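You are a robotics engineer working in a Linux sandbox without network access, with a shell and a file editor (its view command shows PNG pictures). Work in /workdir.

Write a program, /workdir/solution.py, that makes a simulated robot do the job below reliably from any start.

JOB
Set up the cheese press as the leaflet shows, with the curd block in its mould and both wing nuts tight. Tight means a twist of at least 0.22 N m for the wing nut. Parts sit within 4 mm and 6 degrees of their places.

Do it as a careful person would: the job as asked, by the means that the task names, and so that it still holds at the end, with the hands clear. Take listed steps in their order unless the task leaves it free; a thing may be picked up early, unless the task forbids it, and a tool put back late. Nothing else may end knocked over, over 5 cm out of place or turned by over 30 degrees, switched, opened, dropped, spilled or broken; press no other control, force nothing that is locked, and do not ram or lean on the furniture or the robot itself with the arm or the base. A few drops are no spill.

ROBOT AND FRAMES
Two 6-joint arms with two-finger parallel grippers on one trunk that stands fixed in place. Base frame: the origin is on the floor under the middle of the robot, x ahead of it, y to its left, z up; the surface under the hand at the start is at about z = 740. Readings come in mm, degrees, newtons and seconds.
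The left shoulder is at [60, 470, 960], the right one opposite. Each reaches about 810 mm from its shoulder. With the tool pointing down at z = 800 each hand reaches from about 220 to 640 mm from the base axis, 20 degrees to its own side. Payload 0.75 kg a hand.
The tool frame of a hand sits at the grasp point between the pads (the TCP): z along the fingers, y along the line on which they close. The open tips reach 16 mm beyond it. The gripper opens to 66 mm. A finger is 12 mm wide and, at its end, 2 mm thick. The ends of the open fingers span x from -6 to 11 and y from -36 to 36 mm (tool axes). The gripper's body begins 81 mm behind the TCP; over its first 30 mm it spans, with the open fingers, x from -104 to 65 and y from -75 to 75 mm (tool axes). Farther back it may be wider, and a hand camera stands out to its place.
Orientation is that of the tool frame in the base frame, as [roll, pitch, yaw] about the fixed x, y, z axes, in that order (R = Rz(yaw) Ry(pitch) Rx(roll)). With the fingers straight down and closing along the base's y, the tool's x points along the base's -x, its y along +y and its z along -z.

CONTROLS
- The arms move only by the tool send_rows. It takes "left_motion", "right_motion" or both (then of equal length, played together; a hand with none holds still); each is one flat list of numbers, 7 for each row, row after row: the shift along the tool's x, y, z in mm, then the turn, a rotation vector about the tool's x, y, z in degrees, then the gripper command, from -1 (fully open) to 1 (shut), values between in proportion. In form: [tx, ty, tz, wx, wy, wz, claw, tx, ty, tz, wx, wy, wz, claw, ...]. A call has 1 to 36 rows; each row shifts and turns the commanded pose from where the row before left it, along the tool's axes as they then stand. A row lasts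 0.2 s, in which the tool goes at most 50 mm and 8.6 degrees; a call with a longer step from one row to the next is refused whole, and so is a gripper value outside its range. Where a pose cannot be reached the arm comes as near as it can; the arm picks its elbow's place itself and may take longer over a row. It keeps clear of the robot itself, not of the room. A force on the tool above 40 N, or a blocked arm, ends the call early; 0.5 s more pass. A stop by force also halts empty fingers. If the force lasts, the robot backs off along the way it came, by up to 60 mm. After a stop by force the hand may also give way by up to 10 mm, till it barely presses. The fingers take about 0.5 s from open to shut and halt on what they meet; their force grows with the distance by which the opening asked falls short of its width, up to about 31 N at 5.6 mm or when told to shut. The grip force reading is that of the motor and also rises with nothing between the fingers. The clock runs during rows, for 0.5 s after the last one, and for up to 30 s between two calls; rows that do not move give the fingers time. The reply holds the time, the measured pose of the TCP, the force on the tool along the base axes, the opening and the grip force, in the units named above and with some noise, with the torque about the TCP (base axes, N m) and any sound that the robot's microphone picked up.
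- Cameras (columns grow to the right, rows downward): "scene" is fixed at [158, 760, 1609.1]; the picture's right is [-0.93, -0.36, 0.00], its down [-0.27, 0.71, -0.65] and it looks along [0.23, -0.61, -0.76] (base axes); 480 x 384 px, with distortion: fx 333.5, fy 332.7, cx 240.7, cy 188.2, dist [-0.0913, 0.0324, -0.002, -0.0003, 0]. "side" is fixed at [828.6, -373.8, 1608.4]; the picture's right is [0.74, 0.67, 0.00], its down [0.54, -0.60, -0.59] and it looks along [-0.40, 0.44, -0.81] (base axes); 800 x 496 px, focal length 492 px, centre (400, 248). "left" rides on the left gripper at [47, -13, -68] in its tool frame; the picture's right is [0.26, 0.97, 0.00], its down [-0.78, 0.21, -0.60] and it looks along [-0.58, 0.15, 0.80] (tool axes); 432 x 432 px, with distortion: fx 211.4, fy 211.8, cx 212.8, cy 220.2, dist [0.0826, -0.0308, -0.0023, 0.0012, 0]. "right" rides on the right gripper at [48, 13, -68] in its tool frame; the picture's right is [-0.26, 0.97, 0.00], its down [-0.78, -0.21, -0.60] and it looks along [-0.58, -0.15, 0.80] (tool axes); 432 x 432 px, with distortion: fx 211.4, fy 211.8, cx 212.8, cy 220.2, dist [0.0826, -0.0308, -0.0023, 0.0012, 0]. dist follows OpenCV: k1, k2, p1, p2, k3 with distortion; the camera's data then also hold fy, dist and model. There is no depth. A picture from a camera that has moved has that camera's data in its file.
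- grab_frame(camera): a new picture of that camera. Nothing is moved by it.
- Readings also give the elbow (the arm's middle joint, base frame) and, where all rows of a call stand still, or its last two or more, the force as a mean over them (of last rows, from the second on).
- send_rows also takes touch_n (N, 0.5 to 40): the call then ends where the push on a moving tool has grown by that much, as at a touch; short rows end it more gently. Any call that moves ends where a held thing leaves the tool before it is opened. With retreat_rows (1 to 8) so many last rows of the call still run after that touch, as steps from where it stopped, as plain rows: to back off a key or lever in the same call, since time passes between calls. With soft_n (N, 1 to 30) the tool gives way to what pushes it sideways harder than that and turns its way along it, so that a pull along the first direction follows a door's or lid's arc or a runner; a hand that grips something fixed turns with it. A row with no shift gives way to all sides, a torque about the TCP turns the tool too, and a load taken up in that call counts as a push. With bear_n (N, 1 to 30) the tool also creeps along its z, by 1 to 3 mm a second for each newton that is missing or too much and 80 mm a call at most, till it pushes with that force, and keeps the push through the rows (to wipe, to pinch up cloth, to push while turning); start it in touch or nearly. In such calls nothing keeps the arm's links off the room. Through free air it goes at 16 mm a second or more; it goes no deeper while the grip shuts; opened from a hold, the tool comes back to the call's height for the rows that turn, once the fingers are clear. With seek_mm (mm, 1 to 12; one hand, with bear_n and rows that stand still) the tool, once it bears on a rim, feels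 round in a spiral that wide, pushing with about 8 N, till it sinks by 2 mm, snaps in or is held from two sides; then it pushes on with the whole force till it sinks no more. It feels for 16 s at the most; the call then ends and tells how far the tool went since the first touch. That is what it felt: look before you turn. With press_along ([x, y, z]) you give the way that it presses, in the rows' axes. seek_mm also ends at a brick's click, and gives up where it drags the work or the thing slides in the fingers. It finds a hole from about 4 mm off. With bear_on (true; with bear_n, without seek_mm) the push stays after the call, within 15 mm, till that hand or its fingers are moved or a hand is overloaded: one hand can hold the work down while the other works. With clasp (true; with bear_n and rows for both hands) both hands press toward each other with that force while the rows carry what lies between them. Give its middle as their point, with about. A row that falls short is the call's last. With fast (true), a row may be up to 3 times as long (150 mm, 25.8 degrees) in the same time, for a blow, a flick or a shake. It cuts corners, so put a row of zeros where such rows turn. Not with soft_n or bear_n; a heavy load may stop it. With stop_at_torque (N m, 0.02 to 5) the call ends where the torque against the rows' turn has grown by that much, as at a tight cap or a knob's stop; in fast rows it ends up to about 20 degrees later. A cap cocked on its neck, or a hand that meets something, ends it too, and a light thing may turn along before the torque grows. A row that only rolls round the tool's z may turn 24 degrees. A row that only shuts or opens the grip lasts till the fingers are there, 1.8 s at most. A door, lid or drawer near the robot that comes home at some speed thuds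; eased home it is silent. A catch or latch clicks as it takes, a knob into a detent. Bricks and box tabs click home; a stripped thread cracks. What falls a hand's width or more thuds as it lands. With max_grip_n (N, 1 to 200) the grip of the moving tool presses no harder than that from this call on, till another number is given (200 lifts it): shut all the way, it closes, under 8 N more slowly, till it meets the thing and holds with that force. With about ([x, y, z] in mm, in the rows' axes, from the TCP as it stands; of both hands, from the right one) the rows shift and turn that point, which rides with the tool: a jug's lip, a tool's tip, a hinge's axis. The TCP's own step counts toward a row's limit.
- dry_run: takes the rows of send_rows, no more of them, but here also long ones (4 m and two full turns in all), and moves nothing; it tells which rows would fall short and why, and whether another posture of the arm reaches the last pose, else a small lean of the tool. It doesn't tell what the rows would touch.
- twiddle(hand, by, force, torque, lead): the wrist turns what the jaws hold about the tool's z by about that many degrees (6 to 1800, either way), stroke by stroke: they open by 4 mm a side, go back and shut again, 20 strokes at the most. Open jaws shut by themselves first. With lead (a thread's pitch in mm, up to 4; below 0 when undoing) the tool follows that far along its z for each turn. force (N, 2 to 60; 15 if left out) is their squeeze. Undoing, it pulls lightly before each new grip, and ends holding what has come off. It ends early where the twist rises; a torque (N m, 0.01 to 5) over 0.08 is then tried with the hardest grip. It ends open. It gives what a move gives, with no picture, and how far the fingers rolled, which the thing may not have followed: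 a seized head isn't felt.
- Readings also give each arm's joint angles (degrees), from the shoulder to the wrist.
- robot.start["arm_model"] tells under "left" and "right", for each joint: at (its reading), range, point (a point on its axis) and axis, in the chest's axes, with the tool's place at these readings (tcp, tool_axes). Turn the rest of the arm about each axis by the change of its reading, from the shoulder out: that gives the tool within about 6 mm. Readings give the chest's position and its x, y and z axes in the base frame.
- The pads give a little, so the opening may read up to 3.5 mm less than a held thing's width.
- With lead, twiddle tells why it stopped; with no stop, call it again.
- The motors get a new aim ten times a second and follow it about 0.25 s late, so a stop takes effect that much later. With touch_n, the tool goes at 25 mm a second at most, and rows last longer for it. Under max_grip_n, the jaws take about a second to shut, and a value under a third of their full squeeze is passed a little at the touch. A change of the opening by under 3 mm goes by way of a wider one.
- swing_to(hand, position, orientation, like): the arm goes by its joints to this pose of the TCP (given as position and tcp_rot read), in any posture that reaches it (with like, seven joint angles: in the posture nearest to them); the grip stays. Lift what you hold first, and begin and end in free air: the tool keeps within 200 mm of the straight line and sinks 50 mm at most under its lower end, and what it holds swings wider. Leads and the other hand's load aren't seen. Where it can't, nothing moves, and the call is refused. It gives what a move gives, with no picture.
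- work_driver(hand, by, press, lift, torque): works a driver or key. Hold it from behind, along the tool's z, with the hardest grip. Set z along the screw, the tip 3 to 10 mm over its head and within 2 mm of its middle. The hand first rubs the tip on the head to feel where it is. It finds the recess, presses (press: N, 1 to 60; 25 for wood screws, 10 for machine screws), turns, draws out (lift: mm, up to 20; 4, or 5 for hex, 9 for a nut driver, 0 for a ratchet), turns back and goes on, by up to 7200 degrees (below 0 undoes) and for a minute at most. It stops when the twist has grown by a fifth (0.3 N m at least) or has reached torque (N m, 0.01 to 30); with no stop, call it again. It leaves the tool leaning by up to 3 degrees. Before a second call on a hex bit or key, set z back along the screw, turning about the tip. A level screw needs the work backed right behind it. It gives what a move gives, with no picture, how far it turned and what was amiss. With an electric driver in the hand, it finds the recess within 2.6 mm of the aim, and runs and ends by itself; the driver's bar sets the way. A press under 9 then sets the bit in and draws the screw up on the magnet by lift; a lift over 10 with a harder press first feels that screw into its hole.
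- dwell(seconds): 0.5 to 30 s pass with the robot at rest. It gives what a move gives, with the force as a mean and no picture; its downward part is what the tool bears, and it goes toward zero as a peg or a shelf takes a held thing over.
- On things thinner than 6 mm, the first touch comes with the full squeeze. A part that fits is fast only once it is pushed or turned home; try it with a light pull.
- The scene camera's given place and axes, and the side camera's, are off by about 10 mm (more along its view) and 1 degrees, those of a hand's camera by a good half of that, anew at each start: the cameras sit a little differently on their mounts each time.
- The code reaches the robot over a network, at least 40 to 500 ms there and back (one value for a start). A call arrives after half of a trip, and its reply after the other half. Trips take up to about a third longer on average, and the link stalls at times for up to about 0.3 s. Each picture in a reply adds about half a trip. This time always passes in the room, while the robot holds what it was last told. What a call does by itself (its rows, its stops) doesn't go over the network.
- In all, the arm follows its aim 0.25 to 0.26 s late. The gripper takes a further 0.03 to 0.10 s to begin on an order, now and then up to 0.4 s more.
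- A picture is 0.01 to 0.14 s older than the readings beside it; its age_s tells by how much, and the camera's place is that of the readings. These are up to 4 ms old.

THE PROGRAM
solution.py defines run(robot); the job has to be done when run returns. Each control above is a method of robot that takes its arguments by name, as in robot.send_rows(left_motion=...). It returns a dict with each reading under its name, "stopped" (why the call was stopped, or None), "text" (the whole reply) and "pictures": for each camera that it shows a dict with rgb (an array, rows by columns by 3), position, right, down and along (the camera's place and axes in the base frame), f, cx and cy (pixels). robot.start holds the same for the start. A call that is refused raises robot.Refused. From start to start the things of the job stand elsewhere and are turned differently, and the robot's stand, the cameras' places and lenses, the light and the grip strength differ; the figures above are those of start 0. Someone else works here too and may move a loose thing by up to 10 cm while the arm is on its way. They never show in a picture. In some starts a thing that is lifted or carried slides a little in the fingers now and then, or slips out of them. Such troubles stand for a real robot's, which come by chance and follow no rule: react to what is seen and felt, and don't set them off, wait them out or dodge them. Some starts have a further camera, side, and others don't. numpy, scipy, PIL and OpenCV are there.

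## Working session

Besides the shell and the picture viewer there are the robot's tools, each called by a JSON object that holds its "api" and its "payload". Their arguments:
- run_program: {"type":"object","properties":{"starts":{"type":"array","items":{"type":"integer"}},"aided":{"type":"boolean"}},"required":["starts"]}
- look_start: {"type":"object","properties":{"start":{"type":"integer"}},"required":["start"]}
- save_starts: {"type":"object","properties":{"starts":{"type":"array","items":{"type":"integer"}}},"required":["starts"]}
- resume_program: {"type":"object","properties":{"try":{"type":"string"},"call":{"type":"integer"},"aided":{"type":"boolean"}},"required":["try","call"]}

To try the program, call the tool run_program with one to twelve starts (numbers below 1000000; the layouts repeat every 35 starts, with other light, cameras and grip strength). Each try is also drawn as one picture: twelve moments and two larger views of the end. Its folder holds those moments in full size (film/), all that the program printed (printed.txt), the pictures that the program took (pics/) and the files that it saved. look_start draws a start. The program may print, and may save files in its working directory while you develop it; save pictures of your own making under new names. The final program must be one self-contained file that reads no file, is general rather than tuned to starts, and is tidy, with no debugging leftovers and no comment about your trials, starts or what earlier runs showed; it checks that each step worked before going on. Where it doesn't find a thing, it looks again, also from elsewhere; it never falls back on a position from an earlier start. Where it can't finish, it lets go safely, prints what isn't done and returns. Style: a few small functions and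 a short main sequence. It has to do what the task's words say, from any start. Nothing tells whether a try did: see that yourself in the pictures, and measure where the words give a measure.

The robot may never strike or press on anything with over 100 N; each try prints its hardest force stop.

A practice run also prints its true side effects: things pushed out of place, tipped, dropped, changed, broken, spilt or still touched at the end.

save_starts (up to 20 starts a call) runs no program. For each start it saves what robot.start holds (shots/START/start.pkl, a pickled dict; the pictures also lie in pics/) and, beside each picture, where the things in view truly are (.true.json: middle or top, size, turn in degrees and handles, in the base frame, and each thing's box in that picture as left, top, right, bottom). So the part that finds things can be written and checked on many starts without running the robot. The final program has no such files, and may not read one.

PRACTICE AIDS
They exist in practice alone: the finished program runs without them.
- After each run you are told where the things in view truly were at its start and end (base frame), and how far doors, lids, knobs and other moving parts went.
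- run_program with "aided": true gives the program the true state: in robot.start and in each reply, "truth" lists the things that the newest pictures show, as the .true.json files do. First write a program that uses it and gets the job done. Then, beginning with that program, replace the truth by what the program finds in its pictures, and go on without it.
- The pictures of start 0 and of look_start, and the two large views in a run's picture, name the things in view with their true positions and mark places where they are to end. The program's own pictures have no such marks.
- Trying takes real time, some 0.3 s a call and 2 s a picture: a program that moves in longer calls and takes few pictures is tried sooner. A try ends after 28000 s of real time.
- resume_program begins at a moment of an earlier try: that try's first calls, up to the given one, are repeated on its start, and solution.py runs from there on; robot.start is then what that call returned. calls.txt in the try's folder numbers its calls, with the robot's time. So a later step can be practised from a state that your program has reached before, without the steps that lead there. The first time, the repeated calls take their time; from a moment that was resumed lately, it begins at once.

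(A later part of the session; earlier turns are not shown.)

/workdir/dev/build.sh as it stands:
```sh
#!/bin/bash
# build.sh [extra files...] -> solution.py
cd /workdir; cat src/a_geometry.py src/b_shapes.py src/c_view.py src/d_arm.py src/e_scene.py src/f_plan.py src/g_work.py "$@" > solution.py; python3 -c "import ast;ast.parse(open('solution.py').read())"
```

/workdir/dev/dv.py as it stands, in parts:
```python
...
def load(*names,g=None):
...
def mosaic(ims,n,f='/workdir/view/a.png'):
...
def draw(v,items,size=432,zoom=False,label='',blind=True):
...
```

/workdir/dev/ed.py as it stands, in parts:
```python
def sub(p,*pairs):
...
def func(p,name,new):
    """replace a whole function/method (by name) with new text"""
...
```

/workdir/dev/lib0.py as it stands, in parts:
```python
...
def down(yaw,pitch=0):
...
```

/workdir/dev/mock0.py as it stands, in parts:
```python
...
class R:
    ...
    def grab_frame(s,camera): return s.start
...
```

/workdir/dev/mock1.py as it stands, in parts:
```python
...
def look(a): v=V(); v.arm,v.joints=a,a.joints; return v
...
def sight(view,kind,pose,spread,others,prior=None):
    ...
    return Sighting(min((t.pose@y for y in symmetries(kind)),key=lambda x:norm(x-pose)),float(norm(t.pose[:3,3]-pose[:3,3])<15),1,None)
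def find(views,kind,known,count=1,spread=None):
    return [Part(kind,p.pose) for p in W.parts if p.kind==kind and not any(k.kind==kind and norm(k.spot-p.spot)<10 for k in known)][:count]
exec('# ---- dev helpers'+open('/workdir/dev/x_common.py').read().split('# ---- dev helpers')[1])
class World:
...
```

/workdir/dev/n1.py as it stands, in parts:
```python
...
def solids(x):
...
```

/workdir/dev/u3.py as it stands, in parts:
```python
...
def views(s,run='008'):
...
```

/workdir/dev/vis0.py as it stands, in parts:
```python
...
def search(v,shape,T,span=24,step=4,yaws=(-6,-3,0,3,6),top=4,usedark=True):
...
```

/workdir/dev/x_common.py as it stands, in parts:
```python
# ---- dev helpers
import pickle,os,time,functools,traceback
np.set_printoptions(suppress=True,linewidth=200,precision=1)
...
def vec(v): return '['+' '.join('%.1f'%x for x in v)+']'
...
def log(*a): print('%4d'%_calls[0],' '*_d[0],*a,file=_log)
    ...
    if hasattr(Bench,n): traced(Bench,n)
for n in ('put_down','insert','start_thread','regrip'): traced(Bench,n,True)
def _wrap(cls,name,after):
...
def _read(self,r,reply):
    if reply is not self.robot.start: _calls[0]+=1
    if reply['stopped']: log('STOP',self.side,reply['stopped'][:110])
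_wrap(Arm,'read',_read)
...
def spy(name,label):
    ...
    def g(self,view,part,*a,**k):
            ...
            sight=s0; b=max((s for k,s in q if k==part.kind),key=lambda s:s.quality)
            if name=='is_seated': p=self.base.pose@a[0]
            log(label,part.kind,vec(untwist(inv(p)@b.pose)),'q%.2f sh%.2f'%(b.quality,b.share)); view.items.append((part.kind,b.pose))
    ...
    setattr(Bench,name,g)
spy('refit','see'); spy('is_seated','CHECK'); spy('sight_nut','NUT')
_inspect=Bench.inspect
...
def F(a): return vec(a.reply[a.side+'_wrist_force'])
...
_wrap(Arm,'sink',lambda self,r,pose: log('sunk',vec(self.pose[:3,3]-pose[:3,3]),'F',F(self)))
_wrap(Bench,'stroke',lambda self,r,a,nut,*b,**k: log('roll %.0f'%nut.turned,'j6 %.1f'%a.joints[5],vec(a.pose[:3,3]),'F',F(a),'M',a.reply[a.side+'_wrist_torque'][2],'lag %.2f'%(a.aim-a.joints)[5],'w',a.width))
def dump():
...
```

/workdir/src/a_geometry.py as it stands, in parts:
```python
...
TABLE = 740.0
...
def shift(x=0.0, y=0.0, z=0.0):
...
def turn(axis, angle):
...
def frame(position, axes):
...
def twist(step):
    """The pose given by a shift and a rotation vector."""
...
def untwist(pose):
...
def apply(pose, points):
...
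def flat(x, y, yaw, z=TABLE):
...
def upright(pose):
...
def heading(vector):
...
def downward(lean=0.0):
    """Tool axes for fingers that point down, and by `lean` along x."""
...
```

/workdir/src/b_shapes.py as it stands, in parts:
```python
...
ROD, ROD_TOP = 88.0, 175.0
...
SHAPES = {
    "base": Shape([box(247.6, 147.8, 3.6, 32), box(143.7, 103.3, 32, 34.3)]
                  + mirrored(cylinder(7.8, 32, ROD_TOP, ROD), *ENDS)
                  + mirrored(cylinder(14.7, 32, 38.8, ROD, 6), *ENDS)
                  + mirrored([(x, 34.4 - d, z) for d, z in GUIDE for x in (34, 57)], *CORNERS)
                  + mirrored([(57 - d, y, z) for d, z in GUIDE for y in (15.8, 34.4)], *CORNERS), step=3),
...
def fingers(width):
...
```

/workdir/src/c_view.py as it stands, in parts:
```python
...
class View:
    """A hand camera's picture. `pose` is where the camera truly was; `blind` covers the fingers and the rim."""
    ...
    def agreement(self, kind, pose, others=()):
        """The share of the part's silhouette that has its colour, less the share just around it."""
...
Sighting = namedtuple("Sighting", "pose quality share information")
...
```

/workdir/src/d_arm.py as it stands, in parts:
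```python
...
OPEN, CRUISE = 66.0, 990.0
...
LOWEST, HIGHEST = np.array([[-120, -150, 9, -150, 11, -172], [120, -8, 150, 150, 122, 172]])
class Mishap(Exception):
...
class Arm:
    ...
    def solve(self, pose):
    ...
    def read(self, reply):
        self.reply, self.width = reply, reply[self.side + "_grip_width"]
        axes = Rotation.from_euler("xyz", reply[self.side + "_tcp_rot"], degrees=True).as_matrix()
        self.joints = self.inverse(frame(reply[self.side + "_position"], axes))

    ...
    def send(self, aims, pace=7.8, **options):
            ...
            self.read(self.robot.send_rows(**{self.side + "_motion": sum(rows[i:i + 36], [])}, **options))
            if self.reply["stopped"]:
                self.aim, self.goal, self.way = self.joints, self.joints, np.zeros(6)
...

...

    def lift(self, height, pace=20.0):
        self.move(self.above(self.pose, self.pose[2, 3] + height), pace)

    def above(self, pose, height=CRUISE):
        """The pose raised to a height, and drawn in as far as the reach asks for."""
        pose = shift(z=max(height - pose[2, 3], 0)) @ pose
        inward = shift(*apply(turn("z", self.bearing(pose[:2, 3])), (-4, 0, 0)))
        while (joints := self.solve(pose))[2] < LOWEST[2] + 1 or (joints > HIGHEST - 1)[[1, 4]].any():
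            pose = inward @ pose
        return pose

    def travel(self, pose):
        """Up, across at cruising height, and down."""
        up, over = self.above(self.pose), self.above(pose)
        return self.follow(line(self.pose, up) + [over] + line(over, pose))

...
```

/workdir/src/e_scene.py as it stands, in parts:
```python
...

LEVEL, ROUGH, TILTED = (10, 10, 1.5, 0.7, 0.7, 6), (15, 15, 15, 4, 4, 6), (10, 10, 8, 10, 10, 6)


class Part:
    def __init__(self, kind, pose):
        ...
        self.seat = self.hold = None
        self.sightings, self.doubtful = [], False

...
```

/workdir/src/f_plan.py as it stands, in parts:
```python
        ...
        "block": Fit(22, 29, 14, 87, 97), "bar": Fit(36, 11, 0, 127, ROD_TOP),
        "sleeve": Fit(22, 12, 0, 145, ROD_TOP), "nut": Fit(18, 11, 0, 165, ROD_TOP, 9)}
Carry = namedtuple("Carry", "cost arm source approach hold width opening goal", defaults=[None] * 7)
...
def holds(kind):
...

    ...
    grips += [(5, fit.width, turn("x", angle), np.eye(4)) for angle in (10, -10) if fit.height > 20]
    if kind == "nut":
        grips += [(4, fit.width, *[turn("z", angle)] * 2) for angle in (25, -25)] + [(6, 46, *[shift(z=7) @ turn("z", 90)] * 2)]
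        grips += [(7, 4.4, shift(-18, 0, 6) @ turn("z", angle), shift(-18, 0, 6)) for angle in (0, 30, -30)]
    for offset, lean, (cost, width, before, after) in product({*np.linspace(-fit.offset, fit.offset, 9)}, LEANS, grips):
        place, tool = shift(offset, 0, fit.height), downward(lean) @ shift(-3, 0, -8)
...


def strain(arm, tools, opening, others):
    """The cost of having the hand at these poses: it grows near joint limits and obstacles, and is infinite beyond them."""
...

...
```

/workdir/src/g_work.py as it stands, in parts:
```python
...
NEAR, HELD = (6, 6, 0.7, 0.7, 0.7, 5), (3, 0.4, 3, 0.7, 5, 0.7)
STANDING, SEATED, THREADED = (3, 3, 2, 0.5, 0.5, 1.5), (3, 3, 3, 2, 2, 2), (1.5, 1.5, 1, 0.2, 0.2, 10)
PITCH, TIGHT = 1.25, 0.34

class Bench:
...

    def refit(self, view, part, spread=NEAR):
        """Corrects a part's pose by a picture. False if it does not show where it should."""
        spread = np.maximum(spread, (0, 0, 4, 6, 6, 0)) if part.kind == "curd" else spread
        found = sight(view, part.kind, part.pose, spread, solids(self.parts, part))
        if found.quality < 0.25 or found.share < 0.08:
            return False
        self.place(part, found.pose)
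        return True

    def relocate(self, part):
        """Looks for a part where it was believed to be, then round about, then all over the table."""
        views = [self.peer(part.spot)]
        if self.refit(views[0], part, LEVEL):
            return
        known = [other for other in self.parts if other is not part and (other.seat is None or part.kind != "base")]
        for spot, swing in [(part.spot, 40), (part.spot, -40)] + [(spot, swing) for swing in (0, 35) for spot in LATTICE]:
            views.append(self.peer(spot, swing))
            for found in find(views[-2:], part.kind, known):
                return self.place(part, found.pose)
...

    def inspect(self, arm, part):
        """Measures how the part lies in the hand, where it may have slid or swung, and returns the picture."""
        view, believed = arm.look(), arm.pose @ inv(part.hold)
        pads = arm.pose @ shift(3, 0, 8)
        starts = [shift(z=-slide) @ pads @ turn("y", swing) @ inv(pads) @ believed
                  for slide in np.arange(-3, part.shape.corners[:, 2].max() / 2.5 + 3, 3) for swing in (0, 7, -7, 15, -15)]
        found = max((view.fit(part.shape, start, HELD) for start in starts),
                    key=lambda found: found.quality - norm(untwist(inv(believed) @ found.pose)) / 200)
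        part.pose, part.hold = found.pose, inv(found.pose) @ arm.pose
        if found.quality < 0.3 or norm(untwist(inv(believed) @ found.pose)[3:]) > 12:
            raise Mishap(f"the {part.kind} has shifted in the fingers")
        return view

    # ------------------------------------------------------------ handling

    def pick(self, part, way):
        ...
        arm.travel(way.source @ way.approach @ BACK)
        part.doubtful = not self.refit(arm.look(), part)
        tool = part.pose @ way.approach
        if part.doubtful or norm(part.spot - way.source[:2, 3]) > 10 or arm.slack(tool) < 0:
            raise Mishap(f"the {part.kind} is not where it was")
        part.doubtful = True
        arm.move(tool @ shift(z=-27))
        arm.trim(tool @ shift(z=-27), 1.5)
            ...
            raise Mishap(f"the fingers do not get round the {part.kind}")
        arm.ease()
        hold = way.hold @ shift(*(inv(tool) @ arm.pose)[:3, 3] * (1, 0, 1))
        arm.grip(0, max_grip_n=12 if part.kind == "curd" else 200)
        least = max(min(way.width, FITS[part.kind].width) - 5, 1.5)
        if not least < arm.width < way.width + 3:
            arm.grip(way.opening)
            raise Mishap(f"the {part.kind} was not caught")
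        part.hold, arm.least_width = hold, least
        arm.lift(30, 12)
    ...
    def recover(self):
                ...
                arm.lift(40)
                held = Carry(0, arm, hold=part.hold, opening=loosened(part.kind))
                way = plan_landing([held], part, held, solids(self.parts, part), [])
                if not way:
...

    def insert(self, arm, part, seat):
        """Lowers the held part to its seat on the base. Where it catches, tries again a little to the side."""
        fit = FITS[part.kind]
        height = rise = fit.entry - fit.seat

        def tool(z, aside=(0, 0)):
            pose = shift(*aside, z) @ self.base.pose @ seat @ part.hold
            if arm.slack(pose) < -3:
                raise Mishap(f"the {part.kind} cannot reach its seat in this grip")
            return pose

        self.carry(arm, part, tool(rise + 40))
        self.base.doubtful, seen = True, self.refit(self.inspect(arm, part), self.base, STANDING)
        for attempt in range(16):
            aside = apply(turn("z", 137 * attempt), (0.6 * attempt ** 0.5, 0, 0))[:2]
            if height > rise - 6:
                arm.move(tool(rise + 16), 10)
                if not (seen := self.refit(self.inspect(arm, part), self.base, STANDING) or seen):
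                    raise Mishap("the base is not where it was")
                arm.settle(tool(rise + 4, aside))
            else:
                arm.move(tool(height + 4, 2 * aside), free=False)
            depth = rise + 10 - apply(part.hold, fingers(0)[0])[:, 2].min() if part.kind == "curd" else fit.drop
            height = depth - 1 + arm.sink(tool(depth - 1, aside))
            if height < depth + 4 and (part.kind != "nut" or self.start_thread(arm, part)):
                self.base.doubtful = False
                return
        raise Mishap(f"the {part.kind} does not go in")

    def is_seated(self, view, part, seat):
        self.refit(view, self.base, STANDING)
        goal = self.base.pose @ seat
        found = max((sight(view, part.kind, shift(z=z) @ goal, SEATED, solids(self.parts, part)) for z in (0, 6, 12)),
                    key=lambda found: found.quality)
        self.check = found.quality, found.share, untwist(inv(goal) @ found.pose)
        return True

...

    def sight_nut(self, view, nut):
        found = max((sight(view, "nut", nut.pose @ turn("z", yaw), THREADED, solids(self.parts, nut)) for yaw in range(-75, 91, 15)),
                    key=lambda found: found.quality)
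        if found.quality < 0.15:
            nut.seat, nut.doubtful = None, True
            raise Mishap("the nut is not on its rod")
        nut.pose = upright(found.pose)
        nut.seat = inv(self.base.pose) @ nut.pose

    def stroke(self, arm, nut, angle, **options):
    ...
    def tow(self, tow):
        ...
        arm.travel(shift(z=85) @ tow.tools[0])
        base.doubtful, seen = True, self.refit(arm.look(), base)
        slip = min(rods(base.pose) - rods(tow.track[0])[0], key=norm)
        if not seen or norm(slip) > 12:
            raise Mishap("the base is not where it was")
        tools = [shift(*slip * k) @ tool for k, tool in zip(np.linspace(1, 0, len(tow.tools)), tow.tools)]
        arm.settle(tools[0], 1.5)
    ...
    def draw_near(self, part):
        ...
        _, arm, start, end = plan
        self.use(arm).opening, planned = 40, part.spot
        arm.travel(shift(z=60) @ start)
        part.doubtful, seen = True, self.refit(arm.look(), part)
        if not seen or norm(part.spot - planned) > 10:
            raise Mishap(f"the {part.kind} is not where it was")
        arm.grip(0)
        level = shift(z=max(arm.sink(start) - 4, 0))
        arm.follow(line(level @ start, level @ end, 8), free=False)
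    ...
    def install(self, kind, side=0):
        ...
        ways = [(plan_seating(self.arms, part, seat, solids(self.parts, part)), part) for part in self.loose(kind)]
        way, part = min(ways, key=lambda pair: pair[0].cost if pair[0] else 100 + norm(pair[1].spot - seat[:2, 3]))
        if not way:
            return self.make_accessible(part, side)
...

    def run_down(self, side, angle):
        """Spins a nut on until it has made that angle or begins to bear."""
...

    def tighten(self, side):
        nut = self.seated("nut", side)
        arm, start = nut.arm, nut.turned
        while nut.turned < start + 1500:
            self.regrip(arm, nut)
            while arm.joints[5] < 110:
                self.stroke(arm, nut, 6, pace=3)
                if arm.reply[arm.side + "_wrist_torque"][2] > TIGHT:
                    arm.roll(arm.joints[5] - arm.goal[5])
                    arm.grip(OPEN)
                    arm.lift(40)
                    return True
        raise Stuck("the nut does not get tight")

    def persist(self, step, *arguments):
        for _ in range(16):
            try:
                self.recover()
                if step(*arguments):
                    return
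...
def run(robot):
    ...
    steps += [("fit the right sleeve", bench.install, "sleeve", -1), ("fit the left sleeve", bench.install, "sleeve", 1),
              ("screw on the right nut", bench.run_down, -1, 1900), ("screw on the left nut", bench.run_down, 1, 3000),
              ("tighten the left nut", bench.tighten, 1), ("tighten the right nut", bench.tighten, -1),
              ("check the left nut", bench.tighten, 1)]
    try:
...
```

```bash
cd /workdir; python3 - <<'E'
import sys; sys.path.insert(0,'dev')
from ed import *
# ---- vision
sub('e_scene','''def find(views''','''def search(view, kind, pose, spread, others):
    """The best of several fits that start round about the pose."""
    best = sight(view, kind, pose, spread, others)
    for step in SCATTER[:12 if kind == "base" else None] * np.minimum(spread, SHAPES[kind].radius / 5 * np.repeat((1, 9), 3)):
        if best.quality > 0.5 + 0.15 * (kind != "base"):
            break
        best = max(best, sight(view, kind, best.pose @ twist(step), spread, others, pose), key=lambda found: found.quality)
    return best


def find(views''',
'''(10, 10, 8, 10, 10, 6)
''','''(10, 10, 8, 10, 10, 6)
SCATTER = np.random.default_rng(0).normal(size=(40, 6))
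''')
# ---- arm
func('d_arm','above','''
    def above(self, pose, height=CRUISE):
        """The pose raised to a height, and drawn in as far as the reach asks for."""
        pose = shift(z=max(height - pose[2, 3], 0)) @ pose
        inward = shift(*apply(turn("z", self.bearing(pose[:2, 3])), (-4, 0, 0)))
        for _ in range(60):
            joints = self.solve(pose)
            if joints[2] > LOWEST[2] + 1 and (joints < HIGHEST - 1)[[1, 4]].all():
                break
            pose = inward @ pose
        return pose
''')
sub('d_arm','''    def lift(self''','''    def wriggle(self, pose):
        """Sinks to the pose. Where the tool catches, it circles under light pressure. True if it gets there."""
        for radius in (2.5, 4, 5.5, 3, 4.5):
            if (height := self.sink(pose)) < 5:
                return True
            self.follow([shift(*apply(turn("z", 40 * i), (radius * min(i / 4, 1, 5 - i / 4), 0, height - 4)) + pose[:3, 3])
                         @ turn("z", radius / 7 * math.sin(i * 0.47)) @ frame((0, 0, 0), pose[:3, :3]) for i in range(1, 21)], free=False)
        return self.sink(pose) < 5

    def lift(self''',
'''        self.reply, self.width = reply, reply[self.side + "_grip_width"]
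''','''        self.stopped, self.width = reply["stopped"], reply[self.side + "_grip_width"]
        self.force, self.torque = reply[self.side + "_wrist_force"], reply[self.side + "_wrist_torque"]
''','self.reply["stopped"]','self.stopped')
# ---- work
func('g_work','refit','''
    def refit(self, view, part, spread=NEAR):
        """Corrects a part's pose by a picture. False if it does not show where it should."""
        spread = np.maximum(spread, {"curd": (0, 0, 4, 6, 6, 0), "nut": (0, 0, 0, 0, 0, 20)}.get(part.kind, 0))
        found = search(view, part.kind, part.pose, spread, solids(self.parts, part))
        if found.quality < 0.25 or found.share < 0.08:
            return False
        self.place(part, found.pose)
        return True

    def confirm(self, arm, part):
        """A close look before the hand goes down. A part that does not show from here is sought from above, and then trusted."""
        planned, part.doubtful = part.spot, True
        seen = self.refit(arm.look(), part) or norm(planned - part.missed) < 5
        if not seen or norm(part.spot - planned) > 12:
            part.missed = planned
            raise Mishap(f"the {part.kind} is not where it was")
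''')
sub('e_scene','self.sightings, self.doubtful = [], False','self.sightings, self.doubtful, self.missed = [], False, np.zeros(2)')
func('g_work','inspect','''
    def inspect(self, arm, part):
        """Measures how the part lies in the hand, where it may have slid or swung, and returns the picture."""
        view, believed, spin = arm.look(), arm.pose @ inv(part.hold), 20 * (part.kind == "nut")
        pads, slides = arm.pose @ shift(3, 0, 8), np.arange(-3, part.shape.corners[:, 2].max() / 2.5 + 3, 3)
        starts = [shift(z=-slide) @ pads @ turn("y", swing) @ inv(pads) @ believed @ turn("z", yaw)
                  for slide, swing, yaw in product(slides, (0, 7, -7, 15, -15), {0, spin, -spin})]
        found = max((view.fit(part.shape, start, np.add(HELD, (0, 0, 0, 0, 0, spin / 2))) for start in starts),
                    key=lambda found: found.quality + view.agreement(part.kind, found.pose) / 2
                    - norm(untwist(inv(believed) @ found.pose)[:5]) / 200)
        part.pose, part.hold = found.pose, inv(found.pose) @ arm.pose
        if found.quality < 0.3 or norm(untwist(inv(believed) @ found.pose)[3:5]) > 12:
            raise Mishap(f"the {part.kind} has shifted in the fingers")
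        return view
''')
sub('g_work','''        part.doubtful = not self.refit(arm.look(), part)
        tool = part.pose @ way.approach
        if part.doubtful or norm(part.spot - way.source[:2, 3]) > 10 or arm.slack(tool) < 0:
            raise Mishap(f"the {part.kind} is not where it was")
        part.doubtful = True
''','''        self.confirm(arm, part)
        tool = part.pose @ way.approach
        if arm.slack(tool) < 0:
            part.doubtful = False
            raise Mishap(f"the {part.kind} is too far for this grip")
''','''        arm.ease()
        hold = way.hold''','''        arm.ease()
        if abs(arm.force[2]) < 5:
            arm.trim(tool, 2)
        hold = way.hold''',
'''        least = max(min(way.width, FITS[part.kind].width) - 5, 1.5)
        if not least < arm.width < way.width + 3:''','''        width = min(way.width, FITS[part.kind].width)
        if not max(width - 3.5, 1.5) < arm.width < way.width + 3:''',
'part.hold, arm.least_width = hold, least','part.hold, arm.least_width = hold, max(width - 5, 1.5)',
'''                held = Carry(0, arm, hold=part.hold, opening=loosened(part.kind))
''','''                held = Carry(0, arm, hold=shift(z=max(-tip_height(part.hold), 0)) @ part.hold, opening=loosened(part.kind))
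''')
sub('f_plan','''def strain(''','''def tip_height(tool, opening=0):
    return apply(tool, np.vstack(fingers(opening)))[:, 2].min()


def strain(''','"nut": Fit(18, 11, 0, 165, ROD_TOP, 9)','"nut": Fit(18, 11, 0, 165, ROD_TOP, 3)','(7, 4.4, shift','(7, 4, shift')
func('g_work','insert','''
    def insert(self, arm, part, seat):
        """Lowers the held part to its seat on the base. Where it does not go in, tries again a little to the side."""
        fit = FITS[part.kind]
        rise = fit.entry - fit.seat

        def tool(z, aside=(0, 0)):
            pose = shift(*aside, z) @ self.base.pose @ seat @ part.hold
            if arm.slack(pose) < -3:
                raise Mishap(f"the {part.kind} cannot reach its seat in this grip")
            return pose

        self.carry(arm, part, tool(rise + 40))
        self.base.doubtful, seen = True, self.refit(self.inspect(arm, part), self.base, STANDING)
        for attempt in range(6):
            aside = apply(turn("z", 137 * attempt), (0.7 * attempt ** 0.5, 0, 0))[:2]
            arm.follow([tool(rise + 16)])
            if not (seen := self.refit(self.inspect(arm, part), self.base, STANDING) or seen):
                raise Mishap("the base is not where it was")
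            arm.settle(tool(rise + 4, aside))
            home = tool(rise + 9 - tip_height(part.hold) if part.kind == "curd" else fit.drop - 1, aside)
            if self.start_thread(arm, part, home) if part.kind == "nut" else arm.wriggle(home):
                self.base.doubtful = False
                return
            arm.move(arm.above(arm.pose, tool(rise + 16)[2, 3]), 6, free=False)
        raise Mishap(f"the {part.kind} does not go in")
''')
func('g_work','is_seated','''
    def is_seated(self, view, part, seat):
        self.refit(view, self.base, STANDING)
        goal = self.base.pose @ seat
        found = sight(view, part.kind, goal, SEATED, solids(self.parts, part))
        return found.quality > 0.25 and norm((found.pose - goal)[:2, 3]) < 5
''')
func('g_work','start_thread','''
    def start_thread(self, arm, nut, home):
        """Sets the nut on the rod's end and turns it under light pressure. True if it then holds against a pull."""
        arm.sink(home)
        start, nut.turned, nut.bears = upright(arm.pose @ inv(nut.hold)), 165 - arm.joints[5], False
        arm.follow([start @ turn("z", 1400 * k) @ shift(2.2 * math.sin(math.pi * min(1.5 * k, 1)), 0, -4 - k)
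                    @ turn("z", -(1400 + nut.turned) * k) @ nut.hold for k in np.linspace(0, 1, 45)[1:]], free=False)
        level = arm.pose
        for pull in range(2, 17, 2):
            arm.move(shift(z=pull) @ level, free=False)
            rise = arm.pose[2, 3] - level[2, 3]
            if rise > 6 or arm.force[2] < -7 and rise < pull - 2:
                break
        held = rise < 6 or arm.force[2] < -9
        if held:
            arm.move(shift(z=-1) @ level, free=False)
        return held
''')
func('g_work','regrip','''
    def straddle(self, arm, nut, offset=0.0):
        """Sets the half-open fingers to both sides of the hub, between the wings, with a stroke of the wrist ahead."""
        def stance():
            pose = flat(*nut.spot, heading(nut.pose[:, 0]), self.base.pose[2, 3] + ROD_TOP + 9)
            return min((pose @ yaw @ downward() @ shift(-offset) for yaw in symmetries("nut")), key=lambda tool: abs(arm.solve(tool)[5] + 80))

        self.use(arm).grip(OPEN)
        if norm((stance() - arm.pose)[:3, 3]) > 10:
            arm.travel(shift(z=35) @ stance())
            self.sight_nut(arm.look(), nut)
            arm.settle(stance(), 1)
        arm.roll(arm.solve(stance())[5] - arm.goal[5], pace=22)
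        if offset:
            arm.follow([stance()], free=False)
        arm.grip(FORK)
        if arm.width > FORK + 3:
            arm.grip(OPEN)
            arm.lift(35)
            raise Mishap("the fingers have met the nut's wings")
''')
func('g_work','sight_nut','''
    def sight_nut(self, view, nut):
        found = search(view, "nut", nut.pose, THREADED, solids(self.parts, nut))
        if found.quality < 0.25:
            nut.seat, nut.doubtful = None, True
            raise Mishap("the nut is not on its rod")
        nut.pose = upright(found.pose)
        nut.seat = inv(self.base.pose) @ nut.pose
''')
func('g_work','stroke','''
    def advance(self, nut, angle):
        """Notes how far the nut went with a stroke of that angle, the first part of which is idle."""
        angle = max(angle - IDLE, 0)
        nut.pose = nut.pose @ shift(z=-PITCH * angle / 360) @ turn("z", -angle)
        nut.seat, nut.turned = inv(self.base.pose) @ nut.pose, nut.turned + angle
''')
func('g_work','run_down','''
    def run_down(self, side, angle=math.inf):
        """Spins a nut on by its wings until it has made that angle or begins to bear."""
        if not self.install("nut", side):
            return False
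        nut = self.seated("nut", side)
        while nut.turned < angle and not nut.bears:
            if nut.turned > 3600:
                nut.seat, nut.doubtful = None, True
                raise Mishap("the nut turns without going down")
            self.straddle(nut.arm, nut)
            self.advance(nut, nut.arm.roll(165 - nut.arm.joints[5], pace=16 if nut.turned < 1600 else 5, stop_at_torque=0.13))
            nut.bears = bool(nut.arm.stopped) and nut.turned > 1400
        nut.arm.grip(OPEN)
        return True
''')
func('g_work','tighten','''
    def tighten(self, side):
        """Pushes both wings round in small steps until the twist is well above the mark."""
        if not self.run_down(side):
            return False
        nut = self.seated("nut", side)
        arm = nut.arm
        self.straddle(arm, nut, PAD)
        start, wrist, angle = arm.true_pose(arm.goal) @ shift(PAD), arm.joints[5], 25
        while arm.joints[5] < 160 and arm.torque[2] < TIGHT:
            angle += 3 if arm.torque[2] > 0.13 else 5
            arm.follow([start @ turn("z", angle) @ shift(-PAD)], free=False)
        tight = arm.torque[2] >= TIGHT and angle > IDLE - 25
        self.advance(nut, arm.joints[5] - wrist)
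        arm.roll(-15)
        arm.grip(OPEN)
        arm.lift(40)
        return tight
''')
sub('g_work','PITCH, TIGHT = 1.25, 0.34','PITCH, TIGHT, FORK, PAD, IDLE = 1.25, 0.36, 26, 3.5, 52','(1.5, 1.5, 1, 0.2, 0.2, 10)','(2, 2, 2, 0.3, 0.3, 40)',
'''        base.doubtful, seen = True, self.refit(arm.look(), base)
        slip = min(rods(base.pose) - rods(tow.track[0])[0], key=norm)
        if not seen or norm(slip) > 12:
            raise Mishap("the base is not where it was")
''','''        self.confirm(arm, base)
        slip = min(rods(base.pose) - rods(tow.track[0])[0], key=norm)
''',
'''        self.use(arm).opening, planned = 40, part.spot
        arm.travel(shift(z=60) @ start)
        part.doubtful, seen = True, self.refit(arm.look(), part)
        if not seen or norm(part.spot - planned) > 10:
            raise Mishap(f"the {part.kind} is not where it was")
        arm.grip(0)
''','''        self.use(arm).opening = OPEN
        arm.travel(arm.above(start, start[2, 3] + 100))
        self.confirm(arm, part)
        arm.grip(0)
        arm.move(shift(z=30) @ start)
''',
'''        way, part = min(ways, key=lambda pair: pair[0].cost if pair[0] else 100 + norm(pair[1].spot - seat[:2, 3]))
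''','''        way, part = min(ways, key=lambda pair: (pair[1].pose[2, 3] < TABLE + 25, pair[0].cost if pair[0] else 100 + norm(pair[1].spot - seat[:2, 3])))
''',
'''        if kind == "nut":
            seat, part.arm = inv(self.base.pose) @ upright(arm.pose @ inv(part.hold)), arm
        self.let_go(arm, part)
''','''        if kind == "nut":
            seat, part.arm = inv(self.base.pose) @ upright(arm.pose @ inv(part.hold)), arm
        self.let_go(arm, part)
''',
'''("screw on the left nut", bench.run_down, 1, 3000),
              ("tighten the left nut", bench.tighten, 1), ("tighten the right nut", bench.tighten, -1),
              ("check the left nut", bench.tighten, 1)]''','''("screw on the left nut", bench.run_down, 1),
              ("tighten the right nut", bench.tighten, -1), ("tighten the left nut", bench.tighten, 1),
              ("check the right nut", bench.tighten, -1), ("check the left nut", bench.tighten, 1)]''')
sub('/workdir/dev/x_common.py',"'regrip'","'straddle','tighten'","if reply['stopped']: log","self.reply=reply\n    if 'sound' in reply and reply['sound'] or 'icrophone' in reply['text']: log('SOUND',reply.get('sound'),reply['text'][-200:])\n    if reply['stopped']: log",
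"_wrap(Bench,'stroke',lambda self,r,a,nut,*b,**k: log('roll %.0f'%nut.turned,'j6 %.1f'%a.joints[5],vec(a.pose[:3,3]),'F',F(a),'M',a.reply[a.side+'_wrist_torque'][2],'lag %.2f'%(a.aim-a.joints)[5],'w',a.width))",
"""def st(a): return 'j6 %.1f '%a.joints[5]+vec(a.pose[:3,3])+' F'+F(a)+' M%.2f lag %.1f w%.1f'%(a.torque[2],(a.aim-a.joints)[5],a.width)
_wrap(Bench,'advance',lambda self,r,nut,*b,**k: log('roll %.0f'%nut.turned,st(nut.arm)))
def _fol(self,r,poses,free=True,**k):
    f=sys._getframe(2).f_code.co_name; g=sys._getframe(3).f_code.co_name
    if f in('tighten','wriggle','start_thread') or g=='start_thread' and f=='move': log(' ',f[:5],st(self))
_wrap(Arm,'follow',_fol)""","import pickle,os","import sys,pickle,os")
E
grep -n "reply" src/*.py; cat dev/mock1.py | head -70; cat dev/mm.sh
```

```text
src/d_arm.py:71:    def read(self, reply):
src/d_arm.py:72:        self.stopped, self.width = reply["stopped"], reply[self.side + "_grip_width"]
src/d_arm.py:73:        self.force, self.torque = reply[self.side + "_wrist_force"], reply[self.side + "_wrist_torque"]
src/d_arm.py:74:        axes = Rotation.from_euler("xyz", reply[self.side + "_tcp_rot"], degrees=True).as_matrix()
src/d_arm.py:75:        self.joints = self.inverse(frame(reply[self.side + "_position"], axes))
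# ideal-robot smoke test of the whole logic on true layouts: mock1.py 0 1 2
import sys,os; os.environ['OMP_NUM_THREADS']='1'; sys.path.insert(0,'/workdir/dev')
from truth import truth as _T
os.makedirs('/tmp/mock%s'%sys.argv[1],exist_ok=True); os.chdir('/tmp/mock%s'%sys.argv[1])
exec(open('/workdir/solution.py').read().split('# ---- dev helpers')[0])
NAMES={'cheese mould':'mould','cross bar':'bar','curd block':'curd','curd board':'board','drain grid':'grid','press base':'base','press block':'block','spacer sleeve':'sleeve','wing nut':'nut'}
FRICTION*=0; find_mount=lambda p,n,w:n; calibrate=lambda *a:None
class V:
    def fit(s,shape,start,spread): return Sighting(min((W.held[0].pose@y for y in symmetries(W.held[0].kind)),key=lambda x:norm(x-start)),1,1,None)
def look(a): v=V(); v.arm,v.joints=a,a.joints; return v
Arm.look=look; View=V
def sight(view,kind,pose,spread,others,prior=None):
    t=min((p for p in W.parts if p.kind==kind),key=lambda p:norm(p.pose[:3,3]-pose[:3,3]))
    return Sighting(min((t.pose@y for y in symmetries(kind)),key=lambda x:norm(x-pose)),float(norm(t.pose[:3,3]-pose[:3,3])<15),1,None)
def find(views,kind,known,count=1,spread=None):
    return [Part(kind,p.pose) for p in W.parts if p.kind==kind and not any(k.kind==kind and norm(k.spot-p.spot)<10 for k in known)][:count]
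exec('# ---- dev helpers'+open('/workdir/dev/x_common.py').read().split('# ---- dev helpers')[1])
class World:
    class Refused(Exception): pass
    def __init__(s,n):
        s.start=pickle.load(open(f'/workdir/shots/{n}/start.pkl','rb')); s.r={k:v for k,v in s.start.items() if k not in('pictures',)}
        s.parts=[Part(NAMES[t['name']],flat(*t['centre'][:2],t['yaw']+90*(t['name']=='curd board'),t['centre'][2]-20 if t['name']=='curd block' else TABLE)) for t in _T(n) if t['name'] in NAMES]
        s.base=[p for p in s.parts if p.kind=='base'][0]; s.A={h:Arm(s,h) for h in('left','right')}; s.cmd={h:a.pose for h,a in s.A.items()}; s.held=None; s.rows=0; s.hits={}
    def send_rows(s,left_motion=None,right_motion=None,**k):
        h='left' if left_motion else 'right'; R=np.reshape(left_motion or right_motion,(-1,7)); assert len(R)<=36; a=s.A[h]; r=s.r=dict(s.r,stopped=None); s.rows+=len(R)+2.5; M=0.03
        for row in R:
            assert norm(row[:3])<=50 and abs(row[6])<=1 and norm(row[3:6])<=(24 if not row[:5].any() else 8.6),row
            old=s.cmd[h]; T=s.cmd[h]=old@twist(row[:6]); op=(1-row[6])*33; w=op; pad=apply(T,(3,0,8)); dyaw=(heading(old[:,1])-heading(T[:,1])+180)%360-180
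            if a.slack(T)<-6: s.hits['limit '+vec(a.solve(T)//10*10)]=_calls[0]
            if op<1 and not s.held and r[h+'_grip_width']>1:
                for p in s.parts:
                    if p.kind!='board' and p.shape.distances(apply(inv(p.pose)@T,[(3,y,z) for y in range(-30,31,2) for z in(4,8,12)])).min()<0: s.held=(p,inv(T)@p.pose,h)
            if s.held and s.held[2]==h:
                p,rel,_=s.held; w=8 if p is s.base else FITS[p.kind].width-1 if p.kind!='nut' or abs(rel[:3,3]@rel[:3,0])<12 else 4
                if op>1:
                    s.held=None; w=op
                    if p is not s.base and not hasattr(p,'turned'): p.pose=flat(*p.spot,heading(p.pose[:,0]),TABLE+(FITS[p.kind].seat if norm(p.spot-s.base.spot)<(92 if p.kind in('nut','sleeve') else 5) and p.pose[2,3]>770 else 0))
                elif p is s.base:
                    rear=max(rods(p.pose),key=lambda x:norm(x-pad[:2])); spot=pad[:2]; rear=spot+(rear-spot)*176/norm(rear-spot); p.pose=flat(*(spot+rear)/2,heading(spot-rear))
                elif hasattr(p,'turned'):
                    p.turned+=dyaw; p.pose=p.pose@shift(z=-dyaw*PITCH/360)@turn('z',-dyaw); T=T.copy(); T[:3,3]=(p.pose@inv(rel))[:3,3]; M+=max(p.turned-2000,0)*.01
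                    if M>k.get('stop_at_torque',9): r['stopped']='torque'; s.cmd[h]=T; break
                else:
                    p.pose=T@rel
                    if p.kind=='nut' and 905<p.pose[2,3]<911 and min(norm(rods(s.base.pose)-p.spot,axis=1))<2: p.turned=0
                    g=min((gap(p.shape,p.pose,solids([o])),o.kind) for o in s.parts if o is not p)
                    if g[0]<-2 and not(norm(p.spot-s.base.spot)<6 or min(norm(rods(s.base.pose)-p.spot,axis=1))<6): s.hits[p.kind+' hits '+g[1]]=_calls[0]
            elif op<1 and T[2,3]<775:
                p=min((p for p in s.parts if p.kind in FITS),key=lambda p:gap(hand(0),T,solids([p]))); p.pose=shift(*(T-old)[:2,3])@p.pose
            if T[2,3]<960 and op>1 or s.held:
                g=min((gap(hand(round(w)),T,solids([o])),o.kind) for o in s.parts if not s.held or o is not s.held[0])
                if g[0]<-2: s.hits['hand hits '+g[1]]=_calls[0]
        r.update({h+'_position':T[:3,3],h+'_tcp_rot':Rotation.from_matrix(T[:3,:3]).as_euler('xyz',degrees=True),h+'_grip_width':w,h+'_wrist_torque':[0,0,M]}); return r
for n in sys.argv[1:]:
    W=World(n); _calls[0]=0; _log=open(f'/tmp/mock_{n}.txt','w',buffering=1); t=time.time(); print(n,end=' '); _run(W)
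    tr=open(f'/tmp/mock_{n}.txt').read(); print('   calls',_calls[0],'sim %.0f cpu %.0f'%(W.rows*.2,time.time()-t),'picks',tr.count(' pick '),'tows',tr.count(' tow '),'pulls',tr.count(' draw_near '),W.hits,flush=True)
#!/bin/bash
# mm.sh starts... : mock on two cores, compact output
cd /workdir; a=(); b=(); i=0; for s in "$@"; do if ((i++%2)); then b+=($s); else a+=($s); fi; done
timeout 570 python3 dev/mock1.py ${a[@]} > /tmp/m0.txt 2>&1 & : > /tmp/m1.txt; [ -n "$b" ] && timeout 570 python3 dev/mock1.py ${b[@]} > /tmp/m1.txt 2>&1; wait
cat /tmp/m0.txt /tmp/m1.txt | uniq | sed 's/The press is set up./ok/; s/Not done.*//; s/Trying again/T/' | paste -sd' ' | sed 's/} /}\n/g; s/\.0//g' | tr -s ' ' | sort -n | cut -c1-170
```

```bash
cd /workdir; python3 - <<'E'
import sys; sys.path.insert(0,'dev')
from ed import *
sub('/workdir/dev/mock1.py',"class V:\n","class V:\n    def agreement(s,*a): return 1\n",
"M=0.03\n","M=0.03; Fz=0\n",
"T=T.copy(); T[:3,3]=(p.pose@inv(rel))[:3,3]; M+=","T=T.copy(); z=T[2,3]; T[:3,3]=(p.pose@inv(rel))[:3,3]; Fz=2*(T[2,3]-z); M+=",
"            elif op<1 and T[2,3]<775:","""            elif 20<op<30 and (N:=[p for p in s.parts if hasattr(p,'turned') and norm(p.pose[:3,3]-pad)<15]):
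                p=N[0]; rel=(heading(p.pose[:,0])-heading(T[:,0])+90)%180-90
                if rel>52: p.turned+=rel-52; p.pose=p.pose@shift(z=-(rel-52)*PITCH/360)@turn('z',52-rel)
                M=.03+max(p.turned-2000,0)*.01*(rel>50)
                if M>k.get('stop_at_torque',9): r['stopped']='torque'; break
                continue
            elif op<1 and T[2,3]<775:""",
"h+'_wrist_torque':[0,0,M]}","h+'_wrist_torque':[0,0,M],h+'_wrist_force':[0,0,Fz]}",
"if p.kind=='nut' and 905<p.pose[2,3]<911 and","if p.kind=='nut' and 905<p.pose[2,3]<912 and",
"Sighting(min((t.pose@y for y in symmetries(kind)),key=lambda x:norm(x-pose)),","Sighting(min((t.pose@y for y in symmetries(kind)),key=lambda x:norm(x-pose)),")
E
dev/build.sh; dev/mm.sh 0 13; tail -40 /tmp/mock_0.txt | cut -c1-120
cat > dev/n2.py <<'E'
import sys; sys.path.insert(0,'dev')
from dv import *
load('d_arm','e_scene',g=globals())
ims=[]
for run,ns in (('021_start13',(393,424,541,545)),('021_start18',(386,390)),('021_start20',(326,330,494)),('022_start6',(163,167)),('022_start8',(144,241,245,273))):
    V={d['n']:d for d in pickle.load(open(f'runs/{run}/views.pkl','rb'))}
    for n in ns:
        d=V[n]; v=View(d); v.pose=d['pose']; v.blind=d['blind'].astype(np.float32); k,p=d['items'][0]
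        t=time.time(); f=search(v,k,flat(*p[:2,3],heading(p[:,0])),np.array((6,6,.7,.7,.7,20 if k=='nut' else 5)),[])
        print(run,n,k,untwist(inv(p)@f.pose),'%.2f %.2fs'%(f.quality,time.time()-t)); ims.append(draw(v,[(SHAPES[k],f.pose,(0,255,0))],size=240,zoom=True,label=f'{n} {f.quality:.2f}',blind=False))
mosaic(ims,5)
E
python3 dev/n2.py
```

```text
0 ok calls 528 sim 737 cpu 18 picks 11 tows 2 pulls 0 {}
13 ok calls 561 sim 759 cpu 18 picks 13 tows 2 pulls 0 {}
 465     NUT nut [-0.0 0.0 0.0 0.0 0.0 0.0] q1.00 sh1.00
 468     sunk [0.0 -0.0 0.9] F [0.0 0.0 0.0]
 472      tight j6 -66.3 [287.8 19.5 924.0] F[0.0 0.0 0.0] M0.03 lag 0.0 w26.0
 473      tight j6 -61.3 [287.8 19.2 924.0] F[0.0 0.0 0.0] M0.03 lag 0.0 w26.0
 474      tight j6 -56.3 [287.8 18.9 924.0] F[0.0 0.0 0.0] M0.03 lag 0.0 w26.0
 475      tight j6 -51.3 [287.8 18.6 924.0] F[0.0 0.0 0.0] M0.03 lag 0.0 w26.0
 476      tight j6 -46.3 [287.7 18.3 924.0] F[0.0 0.0 0.0] M0.03 lag 0.0 w26.0
 477      tight j6 -41.4 [287.6 18.0 924.0] F[0.0 0.0 0.0] M0.21 lag 0.0 w26.0
 478      tight j6 -38.4 [287.5 17.8 924.0] F[0.0 0.0 0.0] M0.24 lag 0.0 w26.0
 479      tight j6 -35.4 [287.4 17.7 924.0] F[0.0 0.0 0.0] M0.27 lag 0.0 w26.0
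 480      tight j6 -32.4 [287.3 17.5 924.0] F[0.0 0.0 0.0] M0.30 lag 0.0 w26.0
 481      tight j6 -29.4 [287.2 17.4 924.0] F[0.0 0.0 0.0] M0.33 lag 0.0 w26.0
 482      tight j6 -26.4 [287.1 17.2 924.0] F[0.0 0.0 0.0] M0.36 lag 0.0 w26.0
 483      tight j6 -23.5 [287.0 17.1 924.0] F[0.0 0.0 0.0] M0.39 lag 0.0 w26.0
 483    roll 2036 j6 -23.5 [287.0 17.1 924.0] F[0.0 0.0 0.0] M0.39 lag 0.0 w26.0
 486  persist tighten -1
 486   tighten
 487    straddle
 491     NUT nut [0.0 -0.0 -0.0 -0.0 -0.0 -0.2] q1.00 sh1.00
 494     sunk [-0.0 0.0 0.9] F [0.0 0.0 0.0]
 498      tight j6 -55.1 [391.7 -116.2 924.0] F[0.0 0.0 0.0] M0.03 lag 0.0 w26.0
 499      tight j6 -50.2 [392.0 -116.1 924.0] F[0.0 0.0 0.0] M0.03 lag 0.0 w26.0
 500      tight j6 -45.2 [392.3 -116.1 924.0] F[0.0 0.0 0.0] M0.03 lag 0.0 w26.0
 501      tight j6 -40.2 [392.6 -116.1 924.0] F[0.0 0.0 0.0] M0.03 lag 0.0 w26.0
 502      tight j6 -35.2 [392.9 -116.1 924.0] F[0.0 0.0 0.0] M0.03 lag 0.0 w26.0
 503      tight j6 -30.3 [393.2 -116.2 924.0] F[0.0 0.0 0.0] M0.42 lag 0.0 w26.0
 503    roll 2039 j6 -30.3 [393.2 -116.2 924.0] F[0.0 0.0 0.0] M0.42 lag 0.0 w26.0
 506  persist tighten 1
 506   tighten
 507    straddle
 511     NUT nut [-0.0 0.0 -0.0 0.0 0.0 -0.2] q1.00 sh1.00
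 514     sunk [0.0 -0.0 0.9] F [0.0 0.0 0.0]
 518      tight j6 -45.3 [287.7 18.2 924.0] F[0.0 0.0 0.0] M0.03 lag 0.0 w26.0
 519      tight j6 -40.4 [287.6 18.0 924.0] F[0.0 0.0 0.0] M0.03 lag 0.0 w26.0
 520      tight j6 -35.4 [287.4 17.7 924.0] F[0.0 0.0 0.0] M0.03 lag 0.0 w26.0
 521      tight j6 -30.4 [287.3 17.4 924.0] F[0.0 0.0 0.0] M0.03 lag 0.0 w26.0
 522      tight j6 -25.4 [287.1 17.2 924.0] F[0.0 0.0 0.0] M0.03 lag 0.0 w26.0
 523      tight j6 -20.5 [286.9 16.9 924.0] F[0.0 0.0 0.0] M0.42 lag 0.0 w26.0
 523    roll 2038 j6 -20.5 [286.9 16.9 924.0] F[0.0 0.0 0.0] M0.42 lag 0.0 w26.0
 526  withdraw
021_start13 393 nut [-0.06  0.05 -0.24  0.19  0.05  2.09] 0.64 0.30s
021_start13 424 nut [ 4.02  3.28 -0.23  0.24  0.65  4.44] 0.55 0.29s
021_start13 541 nut [-1.38  2.9   0.28  0.03 -0.06 -3.28] 0.41 0.30s
021_start13 545 nut [-0.15  0.37  1.96 -0.46 -0.11 -0.62] 0.48 0.29s
021_start18 386 nut [-2.2  -4.78  0.07 -0.83  0.23 -0.24] 0.63 0.30s
021_start18 390 nut [-1.68 -4.71  0.5  -0.96  0.14  0.22] 0.69 0.20s
021_start20 326 block [-0.51 -6.33  1.96 -1.11  0.2   0.  ] 0.39 0.50s
021_start20 330 block [ 0.7  -5.98  2.83 -0.53 -0.2  -0.04] 0.49 0.50s
021_start20 494 nut [0.25 0.12 0.07 0.18 0.37 0.62] 0.30 0.29s
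022_start6 163 nut [-2.44  1.52  0.33 -0.52  0.02 -7.07] 0.73 0.20s
022_start6 167 nut [-3.52  1.9   0.45 -0.13 -0.09 -7.2 ] 0.75 0.20s
022_start8 144 nut [ 0.27  0.01 -0.22 -0.13  0.34 21.44] 0.49 0.30s
022_start8 241 nut [ 0.52 -2.03 -0.24 -0.02  0.05  6.42] 0.59 0.30s
022_start8 245 nut [ 0.09 -2.12  0.08 -0.03  0.25  6.06] 0.57 0.29s
022_start8 273 nut [ 4.37  4.43  0.16  1.22  0.08 -0.44] 0.35 0.29s
```

View /workdir/view/a.png

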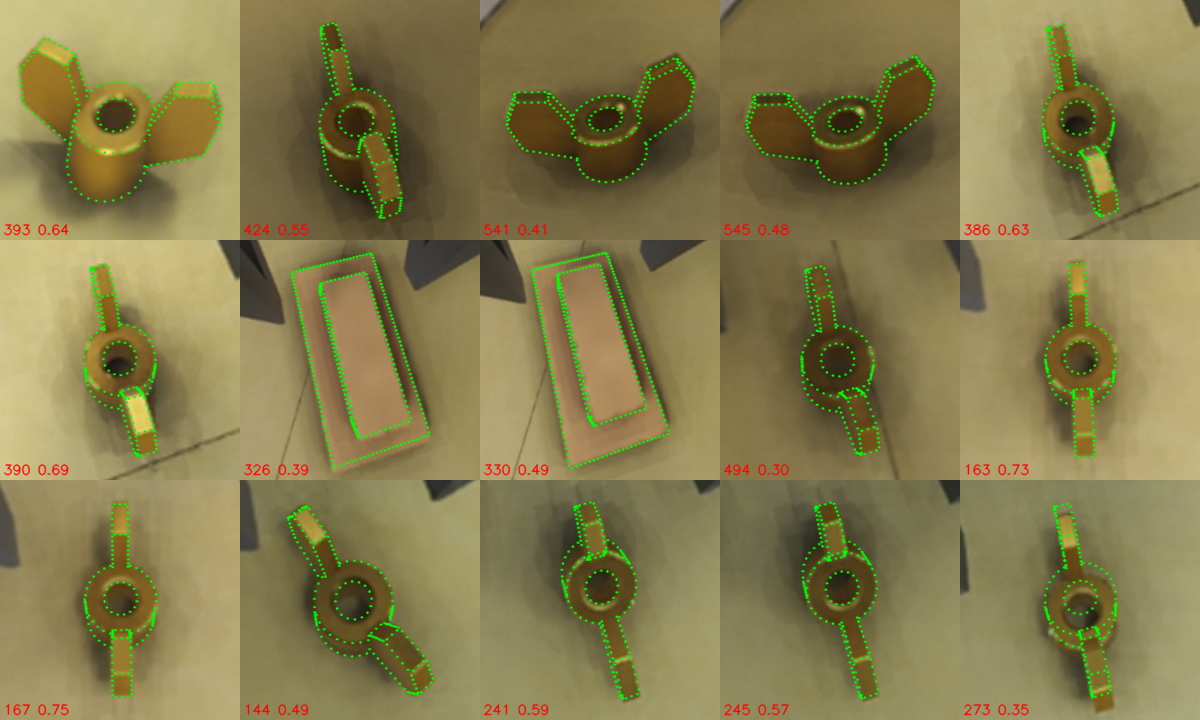

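```bash
cd /workdir; python3 - <<'E'
import sys; sys.path.insert(0,'dev')
from ed import *
sub('e_scene','normal(size=(40, 6))','normal(size=(48, 6)) * np.resize((1, 1, 0.4), (48, 1))')
sub('g_work','found.quality < 0.25 or found.share < 0.08','found.quality < 0.22 or found.share < 0.08','''        if found.quality < 0.25:
            nut.seat''','''        if found.quality < 0.18:
            nut.seat''')
E
python3 dev/n2.py | tail -3
cat > dev/x_strip.py <<'E'
_wd=Bench.withdraw
def withdraw(self):
    try:
        nut=self.seated('nut',1)
        if nut and nut.bears:
            r=self.robot.grab_frame(camera='scene'); _calls[0]+=1
            log('TRUTH',[(t['name'][-5:],t['centre'],t['yaw'],t['tilt']) for t in r['truth'] if t['centre'][2]>770])
            arm=nut.arm; self.straddle(arm,nut,PAD); start=arm.true_pose(arm.goal)@shift(PAD)
            for angle in range(35,120,3):
                arm.follow([start@turn('z',angle)@shift(-PAD)],free=False); log('  over',st(arm))
                if arm.torque[2]>.8: break
            log(arm.reply['text'][-300:])
            arm.roll(-20); arm.grip(OPEN); arm.lift(40)
    except Exception as e: log('strip test',e)
    _wd(self)
Bench.withdraw=withdraw
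E
dev/build.sh dev/x_common.py dev/x_strip.py
```

```text
022_start8 241 nut [ 0.27 -2.04  0.06  0.03 -0.14  6.37] 0.60 0.36s
022_start8 245 nut [-0.05 -2.18  0.29 -0.07  0.07  6.04] 0.59 0.40s
022_start8 273 nut [ 1.47  4.56 -0.37  1.33  0.07 -0.28] 0.75 0.04s
```

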